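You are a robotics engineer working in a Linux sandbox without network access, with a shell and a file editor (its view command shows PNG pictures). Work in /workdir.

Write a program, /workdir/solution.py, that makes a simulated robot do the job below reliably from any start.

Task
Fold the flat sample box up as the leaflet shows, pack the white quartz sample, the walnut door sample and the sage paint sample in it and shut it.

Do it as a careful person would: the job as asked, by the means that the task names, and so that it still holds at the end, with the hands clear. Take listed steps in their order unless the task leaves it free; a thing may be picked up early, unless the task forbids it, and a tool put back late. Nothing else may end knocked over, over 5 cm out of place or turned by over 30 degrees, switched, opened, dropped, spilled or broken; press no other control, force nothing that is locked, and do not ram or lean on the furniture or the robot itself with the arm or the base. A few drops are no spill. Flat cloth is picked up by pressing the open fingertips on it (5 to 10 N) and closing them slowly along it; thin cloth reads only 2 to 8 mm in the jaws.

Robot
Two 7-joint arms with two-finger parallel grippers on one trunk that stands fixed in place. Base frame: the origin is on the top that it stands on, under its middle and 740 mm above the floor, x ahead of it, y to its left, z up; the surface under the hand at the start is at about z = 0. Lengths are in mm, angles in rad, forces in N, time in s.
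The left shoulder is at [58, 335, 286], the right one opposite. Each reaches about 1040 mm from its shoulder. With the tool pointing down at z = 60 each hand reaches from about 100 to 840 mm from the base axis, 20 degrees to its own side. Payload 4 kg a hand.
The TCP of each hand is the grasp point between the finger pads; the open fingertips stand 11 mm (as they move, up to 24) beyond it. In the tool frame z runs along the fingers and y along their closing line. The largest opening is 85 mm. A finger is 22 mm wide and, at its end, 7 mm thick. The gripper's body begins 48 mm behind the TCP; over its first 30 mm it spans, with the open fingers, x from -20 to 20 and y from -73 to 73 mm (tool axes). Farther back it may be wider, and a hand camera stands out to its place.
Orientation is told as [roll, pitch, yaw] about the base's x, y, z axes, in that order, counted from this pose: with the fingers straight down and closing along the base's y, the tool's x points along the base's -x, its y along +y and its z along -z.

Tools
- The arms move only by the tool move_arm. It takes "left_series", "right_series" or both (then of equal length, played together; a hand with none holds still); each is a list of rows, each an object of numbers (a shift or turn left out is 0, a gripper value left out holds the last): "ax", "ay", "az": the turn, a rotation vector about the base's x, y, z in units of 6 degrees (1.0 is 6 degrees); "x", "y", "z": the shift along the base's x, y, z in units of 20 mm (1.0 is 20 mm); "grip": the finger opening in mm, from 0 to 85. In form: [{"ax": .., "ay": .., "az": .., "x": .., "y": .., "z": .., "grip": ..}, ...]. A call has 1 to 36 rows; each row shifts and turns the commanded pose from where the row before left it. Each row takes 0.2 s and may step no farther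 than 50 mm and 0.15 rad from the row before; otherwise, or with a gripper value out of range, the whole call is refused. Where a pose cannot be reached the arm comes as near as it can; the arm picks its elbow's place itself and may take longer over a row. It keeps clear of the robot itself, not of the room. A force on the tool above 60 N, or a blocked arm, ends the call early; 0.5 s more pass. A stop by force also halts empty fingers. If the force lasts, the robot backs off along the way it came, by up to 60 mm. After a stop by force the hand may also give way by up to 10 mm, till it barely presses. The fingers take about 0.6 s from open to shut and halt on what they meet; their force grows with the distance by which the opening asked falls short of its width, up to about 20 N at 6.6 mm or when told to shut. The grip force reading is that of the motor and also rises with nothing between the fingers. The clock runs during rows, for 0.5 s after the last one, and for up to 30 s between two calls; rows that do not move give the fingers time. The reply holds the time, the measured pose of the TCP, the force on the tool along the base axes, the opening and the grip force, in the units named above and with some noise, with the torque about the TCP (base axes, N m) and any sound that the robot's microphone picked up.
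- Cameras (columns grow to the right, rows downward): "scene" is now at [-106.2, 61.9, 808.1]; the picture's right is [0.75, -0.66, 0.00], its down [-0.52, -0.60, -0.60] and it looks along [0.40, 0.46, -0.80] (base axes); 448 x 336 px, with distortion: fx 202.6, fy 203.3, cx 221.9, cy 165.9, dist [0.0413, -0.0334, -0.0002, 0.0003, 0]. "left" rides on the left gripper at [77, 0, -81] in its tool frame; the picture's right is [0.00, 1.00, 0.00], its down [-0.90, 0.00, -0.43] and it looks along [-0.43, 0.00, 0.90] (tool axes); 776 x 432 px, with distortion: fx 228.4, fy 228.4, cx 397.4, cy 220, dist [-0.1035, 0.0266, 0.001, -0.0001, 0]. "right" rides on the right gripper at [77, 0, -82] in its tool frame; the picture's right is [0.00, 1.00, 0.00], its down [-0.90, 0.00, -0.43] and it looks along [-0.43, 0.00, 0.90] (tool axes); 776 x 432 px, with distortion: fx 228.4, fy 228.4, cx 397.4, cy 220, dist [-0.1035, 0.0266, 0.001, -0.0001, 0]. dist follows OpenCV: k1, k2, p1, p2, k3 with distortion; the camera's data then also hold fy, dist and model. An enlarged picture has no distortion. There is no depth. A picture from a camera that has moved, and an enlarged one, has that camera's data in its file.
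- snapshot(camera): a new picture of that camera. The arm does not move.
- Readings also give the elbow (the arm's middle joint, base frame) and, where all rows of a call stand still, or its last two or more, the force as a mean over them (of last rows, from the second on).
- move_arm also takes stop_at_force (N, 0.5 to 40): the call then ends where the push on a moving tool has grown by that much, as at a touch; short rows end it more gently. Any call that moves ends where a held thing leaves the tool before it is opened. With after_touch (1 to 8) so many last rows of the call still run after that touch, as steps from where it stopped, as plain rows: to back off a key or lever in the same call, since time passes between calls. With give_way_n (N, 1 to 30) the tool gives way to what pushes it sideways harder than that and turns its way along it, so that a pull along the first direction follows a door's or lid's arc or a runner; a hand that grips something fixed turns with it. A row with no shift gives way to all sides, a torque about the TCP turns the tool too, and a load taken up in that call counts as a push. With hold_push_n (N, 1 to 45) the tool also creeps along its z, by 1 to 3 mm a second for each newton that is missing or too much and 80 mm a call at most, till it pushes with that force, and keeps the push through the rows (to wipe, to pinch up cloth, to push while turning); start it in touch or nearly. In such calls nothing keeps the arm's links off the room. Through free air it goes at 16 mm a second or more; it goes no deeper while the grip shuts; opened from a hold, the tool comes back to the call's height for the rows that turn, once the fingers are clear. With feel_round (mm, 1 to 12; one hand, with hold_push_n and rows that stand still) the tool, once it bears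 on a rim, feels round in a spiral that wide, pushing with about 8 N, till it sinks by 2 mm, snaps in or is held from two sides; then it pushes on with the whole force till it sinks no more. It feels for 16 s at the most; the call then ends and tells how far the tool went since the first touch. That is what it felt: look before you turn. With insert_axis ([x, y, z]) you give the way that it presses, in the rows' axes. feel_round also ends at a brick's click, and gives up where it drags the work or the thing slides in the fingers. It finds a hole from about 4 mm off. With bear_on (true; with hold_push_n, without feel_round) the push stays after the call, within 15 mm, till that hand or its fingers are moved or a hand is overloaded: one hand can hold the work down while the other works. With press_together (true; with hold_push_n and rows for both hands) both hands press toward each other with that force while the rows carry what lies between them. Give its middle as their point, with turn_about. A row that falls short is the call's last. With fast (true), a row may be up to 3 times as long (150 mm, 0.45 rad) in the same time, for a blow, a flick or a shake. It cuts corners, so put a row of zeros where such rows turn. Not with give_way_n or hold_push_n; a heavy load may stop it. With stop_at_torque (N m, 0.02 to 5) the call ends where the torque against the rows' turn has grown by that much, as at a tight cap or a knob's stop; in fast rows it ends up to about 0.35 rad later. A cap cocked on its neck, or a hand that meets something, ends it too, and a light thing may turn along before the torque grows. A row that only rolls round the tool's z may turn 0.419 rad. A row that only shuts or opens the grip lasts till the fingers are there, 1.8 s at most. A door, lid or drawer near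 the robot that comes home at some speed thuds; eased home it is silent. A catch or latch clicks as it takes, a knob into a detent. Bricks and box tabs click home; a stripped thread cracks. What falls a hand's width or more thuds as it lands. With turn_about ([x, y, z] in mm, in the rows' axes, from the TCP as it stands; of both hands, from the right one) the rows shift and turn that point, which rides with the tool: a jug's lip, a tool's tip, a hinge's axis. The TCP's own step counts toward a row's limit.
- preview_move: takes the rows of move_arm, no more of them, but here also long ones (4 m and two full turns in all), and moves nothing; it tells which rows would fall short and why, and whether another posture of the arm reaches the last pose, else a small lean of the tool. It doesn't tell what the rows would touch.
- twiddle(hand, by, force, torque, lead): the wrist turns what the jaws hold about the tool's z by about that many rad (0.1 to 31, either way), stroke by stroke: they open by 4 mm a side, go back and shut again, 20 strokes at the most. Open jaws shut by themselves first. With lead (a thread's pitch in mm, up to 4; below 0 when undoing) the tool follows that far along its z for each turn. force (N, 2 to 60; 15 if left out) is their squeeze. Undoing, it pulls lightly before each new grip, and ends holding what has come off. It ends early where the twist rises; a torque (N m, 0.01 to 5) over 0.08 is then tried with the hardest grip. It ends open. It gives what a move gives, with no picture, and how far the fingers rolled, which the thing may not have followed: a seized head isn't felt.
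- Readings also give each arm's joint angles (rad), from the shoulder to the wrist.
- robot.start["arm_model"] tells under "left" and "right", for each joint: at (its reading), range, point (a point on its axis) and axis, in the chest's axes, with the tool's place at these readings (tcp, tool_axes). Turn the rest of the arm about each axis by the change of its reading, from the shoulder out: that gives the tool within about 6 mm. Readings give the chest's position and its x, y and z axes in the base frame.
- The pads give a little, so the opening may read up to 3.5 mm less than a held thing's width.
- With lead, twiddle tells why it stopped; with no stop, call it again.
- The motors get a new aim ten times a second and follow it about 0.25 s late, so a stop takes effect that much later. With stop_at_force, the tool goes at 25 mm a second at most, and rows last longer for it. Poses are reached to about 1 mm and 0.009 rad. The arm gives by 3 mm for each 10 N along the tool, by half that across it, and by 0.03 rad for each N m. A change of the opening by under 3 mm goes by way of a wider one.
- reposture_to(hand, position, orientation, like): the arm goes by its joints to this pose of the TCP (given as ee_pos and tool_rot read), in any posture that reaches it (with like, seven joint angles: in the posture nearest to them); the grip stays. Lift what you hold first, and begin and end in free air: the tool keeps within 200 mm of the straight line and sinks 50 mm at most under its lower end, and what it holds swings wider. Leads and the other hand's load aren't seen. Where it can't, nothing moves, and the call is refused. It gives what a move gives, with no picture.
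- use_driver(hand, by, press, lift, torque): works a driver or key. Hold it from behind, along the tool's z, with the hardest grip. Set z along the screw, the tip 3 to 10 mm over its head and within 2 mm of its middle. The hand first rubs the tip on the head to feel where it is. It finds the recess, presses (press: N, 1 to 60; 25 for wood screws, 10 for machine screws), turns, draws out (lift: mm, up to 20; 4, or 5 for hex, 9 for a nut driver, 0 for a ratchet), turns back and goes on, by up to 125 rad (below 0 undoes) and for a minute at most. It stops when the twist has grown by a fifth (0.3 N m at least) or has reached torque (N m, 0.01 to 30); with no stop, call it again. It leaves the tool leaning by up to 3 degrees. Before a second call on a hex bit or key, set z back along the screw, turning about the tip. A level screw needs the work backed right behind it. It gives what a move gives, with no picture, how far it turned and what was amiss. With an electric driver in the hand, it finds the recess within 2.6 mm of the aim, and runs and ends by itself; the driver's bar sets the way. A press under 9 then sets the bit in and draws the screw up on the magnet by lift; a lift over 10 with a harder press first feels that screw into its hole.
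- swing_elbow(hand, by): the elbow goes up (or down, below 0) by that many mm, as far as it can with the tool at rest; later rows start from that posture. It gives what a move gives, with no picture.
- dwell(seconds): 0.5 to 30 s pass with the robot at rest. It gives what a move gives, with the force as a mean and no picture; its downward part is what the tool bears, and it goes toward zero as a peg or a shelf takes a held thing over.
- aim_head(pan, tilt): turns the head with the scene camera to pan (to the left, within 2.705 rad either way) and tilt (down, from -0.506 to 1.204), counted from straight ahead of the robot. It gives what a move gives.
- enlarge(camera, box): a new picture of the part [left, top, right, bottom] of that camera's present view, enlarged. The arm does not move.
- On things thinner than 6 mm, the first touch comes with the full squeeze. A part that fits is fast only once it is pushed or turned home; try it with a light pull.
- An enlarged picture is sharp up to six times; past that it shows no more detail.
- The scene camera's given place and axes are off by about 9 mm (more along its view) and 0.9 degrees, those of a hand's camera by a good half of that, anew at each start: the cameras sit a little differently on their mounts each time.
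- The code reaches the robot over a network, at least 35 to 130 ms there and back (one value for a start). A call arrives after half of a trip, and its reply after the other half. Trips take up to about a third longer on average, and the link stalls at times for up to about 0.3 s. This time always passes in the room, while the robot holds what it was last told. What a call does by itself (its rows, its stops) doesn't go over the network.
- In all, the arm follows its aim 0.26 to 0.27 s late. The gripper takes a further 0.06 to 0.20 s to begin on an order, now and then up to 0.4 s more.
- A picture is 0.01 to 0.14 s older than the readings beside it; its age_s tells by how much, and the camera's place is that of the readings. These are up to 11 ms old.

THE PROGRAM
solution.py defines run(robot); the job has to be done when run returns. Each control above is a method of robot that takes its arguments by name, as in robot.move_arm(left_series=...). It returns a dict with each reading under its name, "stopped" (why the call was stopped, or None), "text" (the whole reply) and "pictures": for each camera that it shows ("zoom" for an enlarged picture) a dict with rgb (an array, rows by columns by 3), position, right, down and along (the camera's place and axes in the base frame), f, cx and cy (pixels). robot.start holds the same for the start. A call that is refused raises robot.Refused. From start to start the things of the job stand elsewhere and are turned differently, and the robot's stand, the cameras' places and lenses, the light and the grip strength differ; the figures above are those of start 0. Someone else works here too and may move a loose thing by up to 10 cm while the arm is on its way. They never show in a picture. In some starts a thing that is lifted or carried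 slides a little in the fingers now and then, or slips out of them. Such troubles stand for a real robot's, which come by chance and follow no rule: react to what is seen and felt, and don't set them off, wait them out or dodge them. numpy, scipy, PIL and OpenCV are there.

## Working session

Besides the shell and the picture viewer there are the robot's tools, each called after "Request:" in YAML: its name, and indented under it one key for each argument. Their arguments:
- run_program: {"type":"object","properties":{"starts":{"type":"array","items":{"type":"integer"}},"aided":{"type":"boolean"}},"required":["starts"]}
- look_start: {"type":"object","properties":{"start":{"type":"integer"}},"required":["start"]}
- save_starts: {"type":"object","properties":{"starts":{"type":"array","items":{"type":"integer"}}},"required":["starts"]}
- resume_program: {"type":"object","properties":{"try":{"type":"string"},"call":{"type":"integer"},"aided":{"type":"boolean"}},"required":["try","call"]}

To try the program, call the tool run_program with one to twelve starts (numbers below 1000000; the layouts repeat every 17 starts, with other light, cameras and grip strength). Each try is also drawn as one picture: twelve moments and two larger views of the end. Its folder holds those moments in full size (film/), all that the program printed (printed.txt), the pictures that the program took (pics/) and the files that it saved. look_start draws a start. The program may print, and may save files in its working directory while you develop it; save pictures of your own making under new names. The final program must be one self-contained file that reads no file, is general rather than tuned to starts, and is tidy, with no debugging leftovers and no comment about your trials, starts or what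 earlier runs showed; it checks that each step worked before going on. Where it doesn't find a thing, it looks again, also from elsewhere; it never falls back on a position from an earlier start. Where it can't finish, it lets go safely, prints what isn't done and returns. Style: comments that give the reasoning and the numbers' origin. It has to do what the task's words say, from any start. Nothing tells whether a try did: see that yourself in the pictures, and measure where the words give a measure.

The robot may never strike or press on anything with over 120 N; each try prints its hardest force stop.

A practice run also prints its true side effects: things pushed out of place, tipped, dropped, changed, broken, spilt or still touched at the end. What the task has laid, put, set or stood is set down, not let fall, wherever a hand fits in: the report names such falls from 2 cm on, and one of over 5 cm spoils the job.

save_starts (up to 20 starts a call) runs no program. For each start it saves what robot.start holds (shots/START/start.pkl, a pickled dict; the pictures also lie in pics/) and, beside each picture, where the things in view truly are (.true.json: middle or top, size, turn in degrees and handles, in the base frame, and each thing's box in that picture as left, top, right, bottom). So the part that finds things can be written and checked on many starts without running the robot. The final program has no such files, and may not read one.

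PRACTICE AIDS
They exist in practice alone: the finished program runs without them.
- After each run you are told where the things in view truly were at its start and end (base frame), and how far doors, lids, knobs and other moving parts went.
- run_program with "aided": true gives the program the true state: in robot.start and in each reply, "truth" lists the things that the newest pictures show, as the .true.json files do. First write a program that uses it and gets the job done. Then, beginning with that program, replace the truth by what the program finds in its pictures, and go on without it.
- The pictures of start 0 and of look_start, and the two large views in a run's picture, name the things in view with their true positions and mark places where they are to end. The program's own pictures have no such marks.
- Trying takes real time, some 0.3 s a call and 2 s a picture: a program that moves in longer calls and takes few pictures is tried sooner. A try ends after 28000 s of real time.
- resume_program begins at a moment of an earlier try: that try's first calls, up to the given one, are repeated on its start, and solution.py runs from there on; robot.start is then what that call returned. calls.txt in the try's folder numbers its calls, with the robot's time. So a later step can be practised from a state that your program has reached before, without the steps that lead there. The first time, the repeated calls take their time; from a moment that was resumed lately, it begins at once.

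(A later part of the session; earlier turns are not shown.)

```bash
cd /workdir && wc -l dev/src/*.py dev/*.py && cat dev/src/70_job.py
```

```text
    91 dev/src/10_geometry.py
   160 dev/src/20_arm.py
    97 dev/src/30_box.py
   331 dev/src/40_plan.py
   385 dev/src/45_strokes.py
   170 dev/src/50_motion.py
   385 dev/src/65_crew.py
   229 dev/src/70_job.py
    58 dev/aided.py
    17 dev/base.py
     9 dev/ed.py
    74 dev/exp.py
    34 dev/kin0.py
    73 dev/mock.py
    18 dev/mont.py
    39 dev/run1.py
    32 dev/run2.py
    39 dev/run3.py
    32 dev/run4.py
    26 dev/run5.py
    31 dev/t_comp.py
    11 dev/t_first.py
    12 dev/t_kin.py
    27 dev/t_map.py
    23 dev/t_map2.py
    11 dev/t_map3.py
    19 dev/t_plan.py
    16 dev/truthroom.py
    29 dev/vis.py
    19 dev/x1.py
     6 dev/x2.py
    14 dev/x3.py
    44 dev/x4.py
    12 dev/x5.py
    36 dev/x6.py
  2609 total


# --------------------------------------------------------------------------- the job

CREASE_FORCE = 25.0
SEAT_FORCE = 30.0
LIFT_ANGLE = np.radians(46)  # lifted this far, a panel stays up by 20 degrees


class Job(Crew):
    def __init__(self, robot):
        super().__init__(robot)
        self.packed = set()

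    def stroke(self, hand, poses, **options):
        """Moves through poses given in the box's frame."""
        self.hands.must_move(hand, *self.in_room(poses), **options)

    # ---- folding

    def lift_edge(self, hand, edge, length, beyond, force):
        """Gets a panel that lies flat off the table, by friction on its edge; True if it rose.

        The fingertips find the table and then the edge, press toward the crease and rise. The
        arm bends by a centimetre under that push, so each move is set by the force that it feels.
        """
        hands = self.hands
        out = placed(self.seen.place)[0] @ edge.out
        self.stroke(hand, edge.poses([(length + beyond, HOVER), (length + beyond, 12)]), step=30.0)
        if not hands.shift(hand, -18 * UP, step=3.0, stop_at_force=3.0):
            raise Trouble("the fingertips did not find the table")
        hands.shift(hand, (11 - beyond) * out, step=9.0)
        if not hands.shift(hand, -30 * out, step=3.0, stop_at_force=min(6.0, 0.7 * force)):
            return False
        self.note("edge", hand)
        start = to = hands.pose(hand)[0]
        stride = max(9.0, length / 11)
        wanted = -force * out + UP
        for _ in range(16):
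            aim = hands.aim[hand][0]
            by = to - hands.pose(hand)[0] + hands.give(hand) @ (wanted + hands.force(hand))
            hands.must_move(hand, [aim + by / 2] + [aim + by] * 3)
            self.note("lift", hand)
            at, felt = hands.pose(hand)[0], hands.force(hand)
            height, inward = (at - start)[2], (start - at) @ out
            if height < 4 and inward > 12 or hands.force(self.holder)[2] < 10:
                raise Trouble("the box slides away under the holding hand")
            angle = np.arcsin(np.clip(height / length, 0, 0.9))
            radial = np.cos(angle) * out + np.sin(angle) * UP
            push = felt @ radial
            if height > 4 and (push < min(2, force / 4) or angle > LIFT_ANGLE or inward > 0.4 * length):
                break
            ahead = angle + (stride if height > 4 else 4 if push > 0.75 * force else 0) / length
            to = at + length * (np.cos(ahead) * out + np.sin(ahead) * UP - radial)
            wanted = -force * radial + (push * radial - felt if height > 4 else 2 * UP)
        hands.must_move(hand, [at + 3 * radial, start + 16 * out + (height + 4) * UP], step=12.0)
        self.note("released", hand)
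        return height > 4 and np.linalg.norm(felt) > min(1.8, force / 4)

    def fold_flat_panel(self, name, hand, choice):
        edge = EdgeStroke(name, *choice)
        length = panel_length(name)
        points = push_points(length, DEEPEST[kind_of(name)])
        # Leaning against the push to come, the holding hand adds its friction to the table's.
        self.hold_down(0.22 * self.hands.force(self.holder)[2] * placed(self.seen.place)[0] @ edge.out)
        if self.seen.angles.get(name, 0) < 14 and not self.lift_edge(hand, edge, length, 18, edge_force(name)):
            raise Trouble("its edge slips off the fingertips")
        self.stroke(hand, edge.poses([(points[0][0], 12), points[0]]), step=15.0)
        self.stroke(hand, edge.poses(points), step=7.0)
        self.note("deepest", hand)
        if name == "lid flap":
            self.hands.wait(hand, 24)
            self.note("creased", hand)
        elif name not in ROLL:
            self.hands.bear_down(hand, CREASE_FORCE, 24)
            self.note("creased", hand)
        x, z = points[-1]
        self.stroke(hand, edge.poses([(x + 12, z + 30), (x + 30, HOVER + 30)] if x < 0 else
                                     [(length, z - 15), (length + 10, HOVER + 10)]), step=20.0)

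    def fold_ear(self, name, hand, choice):
        angles = self.seen.angles
        sweep = np.linspace(angles.get(name, 0) - 22, DEEPEST["ear"], 14)
        P, R, opening = ear_path(name, angles, sweep, *choice)
        self.stroke(hand, (P[:2], R[:2], opening[:2]), step=20.0)
        self.stroke(hand, (P[2:-1], R[2:-1], opening[2:-1]), step=12.0, stop_at_force=14.0)
        self.hands.wait(hand, 24)
        self.note("deepest", hand)
        P, R, opening = ear_path(name, angles, [120, 90], *choice)
        self.stroke(hand, (P[1:], R[1:], opening[1:]), step=20.0)

    def stand_side(self, name, hand, choice):
        P, R, opening = self.in_room(stand_path(name, *choice))
        self.hands.must_move(hand, P[:2], R[:2], 0, step=25.0)
        self.hands.must_move(hand, P[2], step=8.0)
        self.note("pushed", hand)
        self.hands.must_move(hand, P[3:], step=20.0)

    def pinch_and_lift(self, hand, poses, back):
        """The jaws come down, shut, lift, wait for the crease to set, and leave by the last poses."""
        hands = self.hands
        P, R, opening = self.in_room(poses)
        hands.work(hand, P[:2], R[:2], opening[:2], step=20.0)
        hands.work(hand, P[2:3], R[2:3], opening[2:3])
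        hands.wait(hand, 2)
        self.note("pinched", hand)
        hands.work(hand, P[3:-back], R[3:-back], opening[3:-back], step=10.0)
        hands.wait(hand, 20)
        self.note("raised", hand)
        hands.work(hand, P[-back:], R[-back:], opening[-back:], step=14.0)

    def lift_lid(self, name, hand, choice):
        self.pinch_and_lift(hand, lift_path(*choice), 2)

    def roll_front(self, name, hand, choice):
        hands = self.hands
        P, R, opening = self.in_room(jaw_poses(name, roll_lines(self.seen.angles), *choice))
        hands.work(hand, P[:2], R[:2], opening[:2], step=20.0)
        hands.work(hand, P[2:-1], R[2:-1], opening[2:-1], step=8.0, angle=0.07)
        self.note("rolled", hand)
        hands.set_grip(hand, 0)
        hands.wait(hand, 12)
        self.note("squeezed", hand)
        hands.set_grip(hand, 26)
        hands.work(hand, P[-1:], R[-1:], opening[-1:], step=20.0)

    def seat_tabs(self, name, hand, choice):
        hands = self.hands
        P, R, _ = self.in_room(seat_path(*choice))
        hands.must_move(hand, [P[0], P[1] + 8 * UP], R[0], 0, step=20.0)
        hands.move(hand, P[1] - 3 * UP, step=3.0, stop_at_force=4.0)
        hands.bear_down(hand, SEAT_FORCE, 15)
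        self.note("seated", hand)
        hands.must_move(hand, P[0], step=15.0)

    def stand_lid(self, name, hand, choice):
        edge = EdgeStroke(name, *choice)
        rise, back = upright_points(self.seen.angles.get("back wall", 0) + self.seen.angles.get("lid", 0))
        self.stroke(hand, edge.poses(rise[:2]), step=25.0)
        self.stroke(hand, edge.poses(rise[2:]), step=14.0)
        self.hands.wait(hand, 25)
        self.note("held", hand)
        self.stroke(hand, edge.poses(back), step=25.0)

    def shut_lid(self, name, hand, choice):
        hands = self.hands

        def poses(lines):
            return self.in_room(jaw_poses("back wall", lines, *choice))

        lines = shut_lines(self.seen.angles.get("back wall", 0) + self.seen.angles.get("lid", 0))
        hands.work(hand, *poses(lines[:2]), step=25.0)
        for k in range(2, len(lines), 3):
            hands.work(hand, *poses(lines[k:k + 3]), step=14.0)
            self.note(f"lid {k}", hand)
            if np.linalg.norm(hands.force(hand)) > 8:
                raise Trouble("the lid is stuck")
        slope = TUCK_SLOPE
        for opening in (68, 63, 58, 53):
            hands.work(hand, *poses([shut_line(slope, opening)] * 4))
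            self.note(f"squeezed {opening}", hand, True)
            why = hands.move(hand, *poses([shut_line(TUCKED_SLOPE, opening)]), step=2.5, stop_at_force=5.0)
            self.note(f"lowered {why}", hand, True)
            if not why:
                break
            slope = 166.5
        else:
            raise Trouble("its flap does not go in")
        hands.work(hand, *poses([shut_line(TUCKED_SLOPE)] * 3))
        self.note("opened", hand, True)
        hands.move(hand, *poses([shut_line(175), shut_line(SHUT_SLOPE)]), step=4.0, stop_at_force=12.0)
        hands.wait(hand, 28)
        self.note("pressed", hand, True)
        hands.shift(hand, 12 * UP, step=4.0)
        self.note("eased", hand, True)
        hands.shift(hand, 130 * UP, step=20.0)

    def pack(self, name):
        R, t = placed(self.seen.place)
        x, y, yaw = BERTHS[name]
        goal = np.array([*(R @ [x, y, 0] + t)[:2], yaw + self.seen.place[2]])
        if not any(self.carry(name, hand, goal, CARD, GRASP_LEANS, 57.0) for hand in self.takers(name)):
            raise OutOfReach("no hand can take it to the box")
        self.packed.add(name)

    def steps_from(self, index):
        """The steps from this one on, each with the box as the one before leaves it."""
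        angles, steps = self.seen.angles, []
        for kind, name in STEPS[index:index + 9]:
            steps.append(pack_step(name, angles, self.takers(name) or HANDS) if kind == "pack"
                         else make_step(kind, name, angles))
            angles = after(kind, name, angles)
        return steps

    def do(self, index, elsewhere=False):
        kind, name = STEPS[index]
        angles = self.seen.angles
        step = (pack_step(name, angles, self.takers(name) or HANDS) if kind == "pack"
                else make_step(kind, name, angles))
        score = step.score(self.arms, self.seen.place, self.seen.room, MARGIN)
        self.trace("score", score)
        if index and (elsewhere or score is None or score < FAIR_SCORE - 8):
            self.shift_box(self.steps_from(index), elsewhere)
        if kind == "pack":
            return self.pack(name)
        pairs = step.pairs(self.arms, self.seen.place, self.seen.room.solids)
        if pairs:
            _, _, way, *_ = pairs[0]
            low = step.work.balls[way].reshape(-1, 3)
            self.clear(on_places(np.vstack([low[low[:, 2] < 45], step.points]), self.seen.place), self.seen.place)
        hand, choice = self.take_places(step)
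        self.trace("way", hand, choice)
        {"crease": self.fold_flat_panel, "ear": self.fold_ear, "stand": self.stand_side,
         "roll": self.roll_front, "seat": self.seat_tabs, "lift": self.lift_lid,
         "upright": self.stand_lid, "shut": self.shut_lid}[kind](name, hand, choice)
        self.seen.look(hand)
        self.note("done", hand)

    def back_off(self):
        """After a failed step: the hands open a little and rise clear of the box."""
        hands = self.hands
        for hand in sorted(HANDS, key=lambda h: h == self.holder):
            P, R = hands.aim[hand] = hands.pose(hand)
            if 1 < hands.width(hand) < 60:
                hands.set_grip(hand, hands.width(hand) + 16)
            rise = HOVER - (P + TIP * R[:, 2])[2]
            if rise > 5:
                hands.move(hand, P + rise * UP, step=15.0)
        self.holder = None
```

```bash
cd /workdir && cat dev/src/45_strokes.py
```

```text
# --------------------------------------------------------------------------- the strokes

HOVER = 78.0  # fingertip height that clears the standing walls
LEANS = (0, -12, 12, -24, 24, -34, 34)


def hold_ways(spots, beside):
    """Shut fingertips press the card on the table; they lean only the way that they are stiff."""
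    def make(spot, heading, lean, roll):
        R = turn(UP, heading) @ turn(EY, lean) @ turn(UP, roll) @ TOOL_DOWN
        low = np.abs(R[2, :2]) @ TIP_HALF
        tip = np.array([(*spot, HOVER), (*spot, CARD)]) + low * UP
        return tip - TIP * R[:, 2], [R, R], [0, 0]

    choices = [(lean * 0.25 + lean ** 2 / 200 + 2 * (roll > 0), (spot, heading, lean, roll))
               for spot in spots for heading in range(0, 360, 30) for lean in (0, 14, 27, 38)
               for roll in (0, 180) if lean or not roll]
    return Ways(make, choices, beside, room=8.0)


class EdgeStroke:
    """Shut fingertips that work on a panel from beyond its free edge, narrow side first.

    Points are (way out from the crease, height) of the fingertips' leading lower edge.
    """

    def __init__(self, name, along, lean, flip):
        point, self.out, axis = crease(name)
        self.origin = point * [1, 1, 0] + along * axis
        self.R = turn(self.out, lean) @ tool_axes(-UP, flip * axis)
        self.edge = (TIP * self.R[:, 2] - TIP_HALF[0] * self.out
                     - TIP_HALF[1] * abs(self.R[2, 1]) * UP)

    def poses(self, points):
        points = np.array(points, float)
        P = self.origin + points[:, :1] * self.out + points[:, 1:] * UP - self.edge
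        return P, np.repeat(self.R[None], len(P), 0), np.zeros(len(P))


def push_points(length, deepest, under=14.0):
    """Where the fingertips go to push a slightly raised panel over to `deepest` degrees.

    Up to the upright their side bears on the panel's edge, then their end on its back.
    """
    points = [(length + 14, 2.0), (length - 4, 2.0)]
    for a in np.radians(np.linspace(36, deepest, int((deepest - 36) / 9) + 2)):
        radius = length - under * np.clip((np.degrees(a) - 70) / 25, 0, 1)
        drop = under * np.clip((95 - np.degrees(a)) / 25, 0, 1)
        points.append((radius * np.cos(a) + CARD / 2 * np.sin(a),
                       CARD / 2 * (1 - np.cos(a)) + radius * np.sin(a) - drop))
    return points


def edge_ways(name, points, alongs, beside):
    """Ways for an EdgeStroke through `points`, from and to a place above the walls."""
    points = np.array(points, float)
    keys = points[np.linspace(0, len(points) - 1, 4).astype(int)]
    keys = np.vstack([(keys[0, 0] + 8, HOVER), (keys[0, 0] + 8, 0), keys[1:],
                      (keys[-1, 0], HOVER + 10)])
    return finger_ways(lambda *choice: EdgeStroke(name, *choice).poses(keys), alongs, beside)


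def ear_path(name, angles, sweep, heading, lean, roll):
    """The side of the shut fingers takes an ear round its upright crease, through `sweep`.

    The push also tips the side wall inward, and the ear's end then drags on the card under it.
    So the fingertips begin low and far out, and rise only once the ear is well on its way.
    """
    R = turn(UP, heading) @ turn(EY, lean) @ turn(UP, roll) @ TOOL_DOWN
    side, shift = panel_frames(angles)[PANELS[name][0]]
    point, out, axis = crease(name)
    fingers = np.array(list(itertools.product((-11, 11), (-7, 7), (0, -24)))) @ R.T
    tips = []
    for angle in sweep:
        share = np.clip(angle / 70, 0, 1)
        height = 17 + 8 * share
        point[1] = np.sign(point[1]) * (FLOOR_Y + height)
        fold = side @ turn(axis, angle)
        back = -fold[:, 2]
        standoff = CARD / 2 - (fingers @ back).min()
        tip = side @ point + shift + (45 - 7 * share) * fold @ out + standoff * back
        tips.append([*tip[:2], height + np.abs(R[2, :2]) @ TIP_HALF])
    tips = np.array([[*tips[0][:2], HOVER], *tips, [*tips[-1][:2], HOVER]])
    return tips - TIP * R[:, 2], np.repeat(R[None], len(tips), 0), np.zeros(len(tips))


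def ear_ways(name, angles, sweep, beside):
    """Early in the sweep the fingertips have to lead: the hand may not lean over the ear."""
    side = panel_frames(angles)[PANELS[name][0]][0]
    backs = -(side @ turn(crease(name)[2], np.array([0.0, 40.0])))[:, :, 2]
    choices = [(lean * 0.25 + lean ** 2 / 150, (heading, lean, roll))
               for heading in range(0, 360, 30) for lean in (0, 14, 26)
               for roll in (0, 90, 180, 270) if lean or not roll
               if (backs @ turn(UP, heading) @ EX).min() * lean > -0.5]
    return Ways(lambda *choice: ear_path(name, angles, sweep, *choice), choices, beside)


def stand_path(name, along, lean, flip):
    """The side of the shut fingers pushes a side wall from outside to just past the upright."""
    return EdgeStroke(name, along, lean, flip).poses(
        [(24, HOVER), (24, 30), (-5, 30), (14, 34), (14, HOVER)])


def finger_ways(make, alongs, beside):
    """Ways for a stroke that may be made anywhere along a crease, and leaning along it."""
    return Ways(make, [(abs(lean) * 0.2 + lean ** 2 / 150 + abs(along) * 0.04, (along, lean, flip))
                       for along in alongs for lean in LEANS for flip in (-1, 1)], beside)


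def jaw_poses(name, lines, along, lean, flip):
    """Poses of jaws that close across a panel's crease, leaning along it by `lean`.

    Each line: the outer fingertip's place (out from the crease, height), the tool's tilt outward
    and the opening.
    """
    point, out, axis = crease(name)
    P, R = [], []
    for x, z, tilt, opening in lines:
        upright = turn(axis, -tilt) @ tool_axes(-UP, flip * out)
        middle = (point * [1, 1, 0] + along * axis + x * out + z * UP
                  - opening / 2 * flip * upright[:, 1])
        leaning = upright @ turn(EY, lean * flip)
        P.append(middle - TIP_HALF[0] * abs(np.sin(np.radians(lean))) * upright[:, 2] / 2
                 - tip_reach(opening) * leaning[:, 2])
        R.append(leaning)
    return np.array(P), np.array(R), np.array(lines, float)[:, 3]


def jaw_ways(name, lines, alongs, beside):
    choices = [(abs(lean) * 0.3 + lean ** 2 / 100 + abs(along) * 0.04, (along, lean, flip))
               for along in alongs for lean in LEANS for flip in (-1, 1)]
    return Ways(lambda *choice: jaw_poses(name, lines, *choice), choices, beside)


def inner_wall_line(angles):
    """The inner wall's crease and its free edge, each as (out from the front crease, height)."""
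    R, t = panel_frames(angles)["inner wall"]
    ends = np.array([(INNER_X, 0, CARD / 2), (INNER_END, 0, CARD / 2)]) @ R.T + t
    return ends[:, [0, 2]] - [FLOOR_X, 0]


def roll_lines(angles):
    """The tip of the inner finger pushes the front wall up and the inner wall over and down. The
    outer finger follows, and keeps the front wall up once the push begins to point outward."""
    def touch(wall, top, slope):
        root = inner_wall_line({"front wall": wall, "wall top": top})[0]
        sine, cosine = np.sin(np.radians(slope)), np.cos(np.radians(slope))
        return root + 32 * np.array([cosine, sine]) + CARD / 2 * np.array([sine, -cosine])

    start, top = angles.get("front wall", 0), angles.get("wall top", 0)
    bend = top + angles.get("inner wall", 0)
    across, along = np.array([0.866, -0.5]), np.array([0.5, 0.866])  # at a tilt of 30 degrees
    tips = [touch(wall, top, wall + bend) + 50 * across for wall in np.linspace(start, 90, 4)]
    tips += [touch(90, slope - 100, slope) + 48 * across for slope in (120, 143)]
    tips = [tips[0] + 22 * across + 50 * along, tips[0] + 22 * across] + tips
    lines = [(*tip, 30, 43) for tip in tips]
    for slope in range(165, 226, 15):
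        x, z = touch(90, min(slope - 100, 96), slope)
        tilt = np.interp(slope, [195, 255], [30, 0])
        outer = np.interp(slope, [165, 195], [6, CARD / 2])
        opening = (outer - x) / np.cos(np.radians(tilt))
        lines.append((outer, z - opening * np.sin(np.radians(tilt)), tilt, opening))
    # The tabs scrape over the floor before they reach their slots. The pads would hold the inner
    # wall down on it, so they shut on its very end.
    return lines + [(1.5, 15, 10, 29), (1.5, 7, 0, 26), (1.5, 7, 0, 10), (11.5, HOVER + 5, 0, 30)]


def seat_path(along, lean, flip):
    """The end of the shut fingers comes down across the wall top."""
    return EdgeStroke("front wall", along, lean, flip).poses([(-15.5, 88), (-15.5, 55)])


def grip_lines(name, angles):
    """Jaws come down over a standing wall and shut on it, half way up."""
    if name == "front wall":
        middle = 3.35 - CARD - 3.7  # the roll is 9.7 mm thick, inward of its crease
    else:
        middle = 30 * np.cos(np.radians(angles[name]))
    return [(middle + 24, HOVER, 0, 48), (middle + 24, 25, 0, 48), (middle, 25, 0, 0)]


def lift_path(side, lean, flip):
    """The jaws take a standing wing and lift the lid by it, round the back wall's crease.

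    They lean inward as the wing does: bent back to the upright, it would stay so.
    """
    point, _, axis = crease("back wall")
    _, out, wing_axis = crease(side + " lid wing")
    fold = turn(wing_axis, 103.0)
    grip = np.array([-238.0, SIDES[side] * LID_Y, CARD / 2]) + 14 * fold @ out
    P, R, opening = [], [], []
    for wall, above, width in ([(0, 64, 36), (0, 0, 36)] + [(a, 0, 0) for a in range(0, 51, 10)]
                               + [(50, 0, 36), (50, 45, 36)]):
        across = turn(axis, wall) @ fold[:, 2]
        down = turn(axis, lean + 0.4 * wall) @ -UP
        R.append(tool_axes(unit(down - (down @ across) * across), flip * across))
        tip = point + turn(axis, wall) @ (grip - point)
        P.append(tip - (tip_reach(width) + above) * R[-1][:, 2])
        opening.append(width)
    return np.array(P), np.array(R), np.array(opening, float)


def lift_ways(beside):
    choices = [(abs(lean + 10) * 0.25 + (lean + 10) ** 2 / 150, (side, lean, flip))
               for side in SIDES for lean in (-20, -10, 0, 12) for flip in (-1, 1)]
    return Ways(lift_path, choices, beside)


def lid_point(slope):
    """Where a fingertip goes to push the lid from behind to this slope.

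    It is (way out from the back wall's crease, height). Up to 90 degrees the back wall and the
    lid rise as one, with the finger's side at the lid's end. Then the wall stands against the
    ears and the lid goes on alone, with the finger's end on its back.
    """
    a, wall = np.radians([slope, min(slope, 90)])
    radius = np.interp(slope, [70, 95, 150], [LID_LENGTH, LID_LENGTH - 20, 124])
    drop = np.interp(slope, [70, 95], [17, 0])
    return np.array([BACK * np.cos(wall) + radius * np.cos(a) + CARD / 2 * np.sin(a), max(
        BACK * np.sin(wall) + radius * np.sin(a) + CARD / 2 * (1 - np.cos(a)) - drop, 4)])


def slopes(start, end):
    return np.linspace(start, end, int(abs(end - start) / 7) + 2)


def upright_points(slope):
    """The shut fingers come down behind the lid's end, push it just past upright and go back."""
    rise = [lid_point(a) for a in slopes(slope - 4, 98)]
    back = [lid_point(a) for a in slopes(90, 40)]
    return np.array([rise[0] + (25, 90), rise[0] + (25, 0), *rise]), np.array(
        [*back, back[-1] + (30, 70)])


def shut_line(slope, opening=85.0):
    """The rear fingertip pushes the lid, whose end is between the open jaws. As the hand tilts
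    forward, the front fingertip comes to stand before the flap, 10 mm above the flap's edge."""
    return *lid_point(slope), np.interp(slope, [110, 155], [0, -18]), opening


def shut_lines(slope):
    x, z, *rest = shut_line(slope - 4)
    return [(x + 15, z + 70, *rest), (x + 15, z, *rest)] + [
        shut_line(a) for a in slopes(slope - 4, TUCK_SLOPE)]


# The flap's edge comes down to the wall top at a slope of 166 degrees; at 170 it is well inside.
TUCK_SLOPE, TUCKED_SLOPE, SHUT_SLOPE = 160.0, 169.5, 181.0
# How deep each crease is folded. Held there for some seconds, card springs back to 0.6 of that.
# The sides yield only 162 degrees, as their ears then bear on the flat walls.
DEEPEST = {"side": 168.0, "ear": 156.0, "front wall": 84.0, "wing": 168.0, "flap": 140.0}
ALONGS = {"side": (0, -50, 50), "front wall": (0, -40, 40), "wing": (0, -22, 22),
          "flap": (0, -35, 35)}
FLOOR_SPOTS = [(0, 0), (-50, -45), (-50, 45), (50, -45), (50, 45)]
LID_SPOTS = [(-240, 0), (-190, -40), (-190, 40), (-290, -40), (-290, 40), (-175, 0),
             (-250, -45), (-250, 45)]


def kind_of(name):
    return name if name in DEEPEST else name.split()[-1]


def edge_force(name):
    """The push (N) against a flat panel's edge whose friction then lifts it.

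    A crease breaks at 0.22 N m, which takes 10 N on a short panel. The long front flap needs 3 N,
    and with more than 10 N it would buckle and break the wrong crease.
    """
    return 7.0 if name in ROLL else 15.0


def panel_length(name):
    """From a crease to the panel's free edge."""
    point, out, _ = crease(name)
    return ((outline("inner wall" if name in ROLL else name) - point) @ out).max()


def make_step(kind, name, angles):
    """A step of this kind on the named panel, with the box standing as `angles` say."""
    if kind in ("lift", "upright", "shut"):
        moving = ["back wall", "lid"] + LID_FLAPS
    else:
        moving = ROLL if name in ROLL else [name] + [e for e in EARS if PANELS[e][0] == name]
    beside = raised_solids(angles, without=moving)
    stages, shove = [{name: 90}], None
    footing = outline("floor") * 0.8
    if kind in ("crease", "ear"):
        deepest = DEEPEST[kind_of(name)]
        stages.append({name: deepest})
    if kind == "crease":
        length, alongs = panel_length(name), ALONGS[kind_of(name)]
        work = edge_ways(name, push_points(length, deepest), alongs, beside)
        point, out, axis = crease(name)
        footing = np.vstack([footing] + [point + (length + 36) * out + a * axis for a in alongs])
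        shove = -out * edge_force(name)
    elif kind == "ear":
        work = ear_ways(name, angles, [angles.get(name, 0) - 22, 40, 100, deepest], beside)
    elif kind == "stand":
        work = finger_ways(lambda *choice: stand_path(name, *choice), (0, -55, 55), beside)
    elif kind == "roll":
        work = jaw_ways(name, roll_lines(angles), (0, -45, 45), beside)
        stages.append({name: 90, "wall top": 80})
    elif kind == "seat":
        work = finger_ways(seat_path, (0, -40, 40), beside)
    elif kind == "lift":
        work, stages = lift_ways(beside), [{name: 50}]
    else:
        slope = angles.get("back wall", 0) + angles.get("lid", 0)
        if kind == "upright":
            keys = np.vstack(upright_points(slope))[::2]
            work = finger_ways(lambda *choice: EdgeStroke(name, *choice).poses(keys), (0, -45, 45), beside)
        else:
            lines = shut_lines(slope)[::3] + [shut_line(SHUT_SLOPE)]
            work = jaw_ways("back wall", lines, (0, -35, 35), beside)
        stages = [{"back wall": 92, "lid": 12}]
    if name in LID_FLAPS:
        footing = np.vstack([footing, outline("lid")])
    stages = [angles] + [{**angles, **stage} for stage in stages]
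    swept = sum((raised_solids(stage, set(PANELS) - set(moving)) for stage in stages[1:]),
                raised_solids(angles))
    hold = None if kind in ("seat", "shut") else hold_ways(
        LID_SPOTS if name in LID_FLAPS else FLOOR_SPOTS, swept)
    return Step(work, hold, stages, footing, shove)


# The samples, measured in pictures; and their places in the box (x, y, turn). The first lies
# across at the back, where the gap between the ears leaves room for a finger. That keeps all
# three 10 mm from where the lid's flap and wings come down, with a finger's room between them.
SAMPLE_HALF = np.array([50.0, 24.0, 10.0])
BERTHS = {"white quartz sample": (-55.0, 0.0, 90.0), "walnut door sample": (24.0, -32.0, 0.0),
          "sage paint sample": (24.0, 32.0, 0.0)}
GRASP_LEANS = (0, -14, 14, -28, 28)


def sample_solid(spot):
    return solid((*spot[:2], SAMPLE_HALF[2]), SAMPLE_HALF, turn(UP, spot[2]))


def grasp_pose(lean, flip):
    """The TCP's pose in a sample's frame: jaws across it, fingertips 5 mm above its underside."""
    R = turn(UP, 90 - 90 * flip) @ turn(EY, lean) @ TOOL_DOWN
    return (5 + abs(R[2, 0]) * TIP_HALF[0]) * UP - tip_reach(48) * R[:, 2], R


def grasp_ways(spot, height, opening, beside, leans=GRASP_LEANS):
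    """Ways to take a sample up from a spot, or to put it down there."""
    turned, shift = placed(spot)

    def make(lean, flip):
        P, R = grasp_pose(lean, flip)
        P = turned @ P + shift + height * UP
        return [P + HOVER * UP, P], [turned @ R] * 2, [opening] * 2

    return Ways(make, [(abs(lean) * 0.5, (lean, flip)) for lean in leans for flip in (1, -1)],
                beside, room=0.0)


def pack_step(name, angles, workers=HANDS):
    work = grasp_ways(BERTHS[name], CARD, 56.0, raised_solids(angles), leans=GRASP_LEANS[:3])
    return Step(work, None, [angles], outline("floor"), workers=workers)


def after(kind, name, angles):
    """The angles that a step is expected to leave."""
    rest = {"side": 90, "ear": 90, "front wall": 42, "wing": 98, "flap": 98}
    if kind == "crease":
        ears = {ear: -41 for ear in EARS if PANELS[ear][0] == name}
        return {**angles, name: rest[kind_of(name)], **ears}
    if kind == "ear":
        return {**angles, name: rest["ear"], PANELS[name][0]: 81}
    return {**angles, **{
        "stand": {name: 89}, 
        "roll": dict.fromkeys(ROLL + EARS[::2], 90), "lift": {name: 24}, "upright": {name: 52},
        "seat": {}, "pack": {}, "shut": {"back wall": 90, "lid": 90}}[kind]}


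TRAY_STEPS = [("crease", "right side"), ("crease", "left side"), ("ear", "right back ear"),
              ("ear", "right front ear"), ("stand", "right side"), ("ear", "left front ear"),
              ("ear", "left back ear"), ("stand", "left side"), ("crease", "front wall"),
              ("roll", "front wall"), ("seat", "front wall")]
LID_STEPS = [("crease", name) for name in LID_FLAPS] + [("lift", "back wall"),
                                                         ("upright", "back wall")]
STEPS = TRAY_STEPS + LID_STEPS + [("pack", name) for name in BERTHS] + [("shut", "lid")]
```

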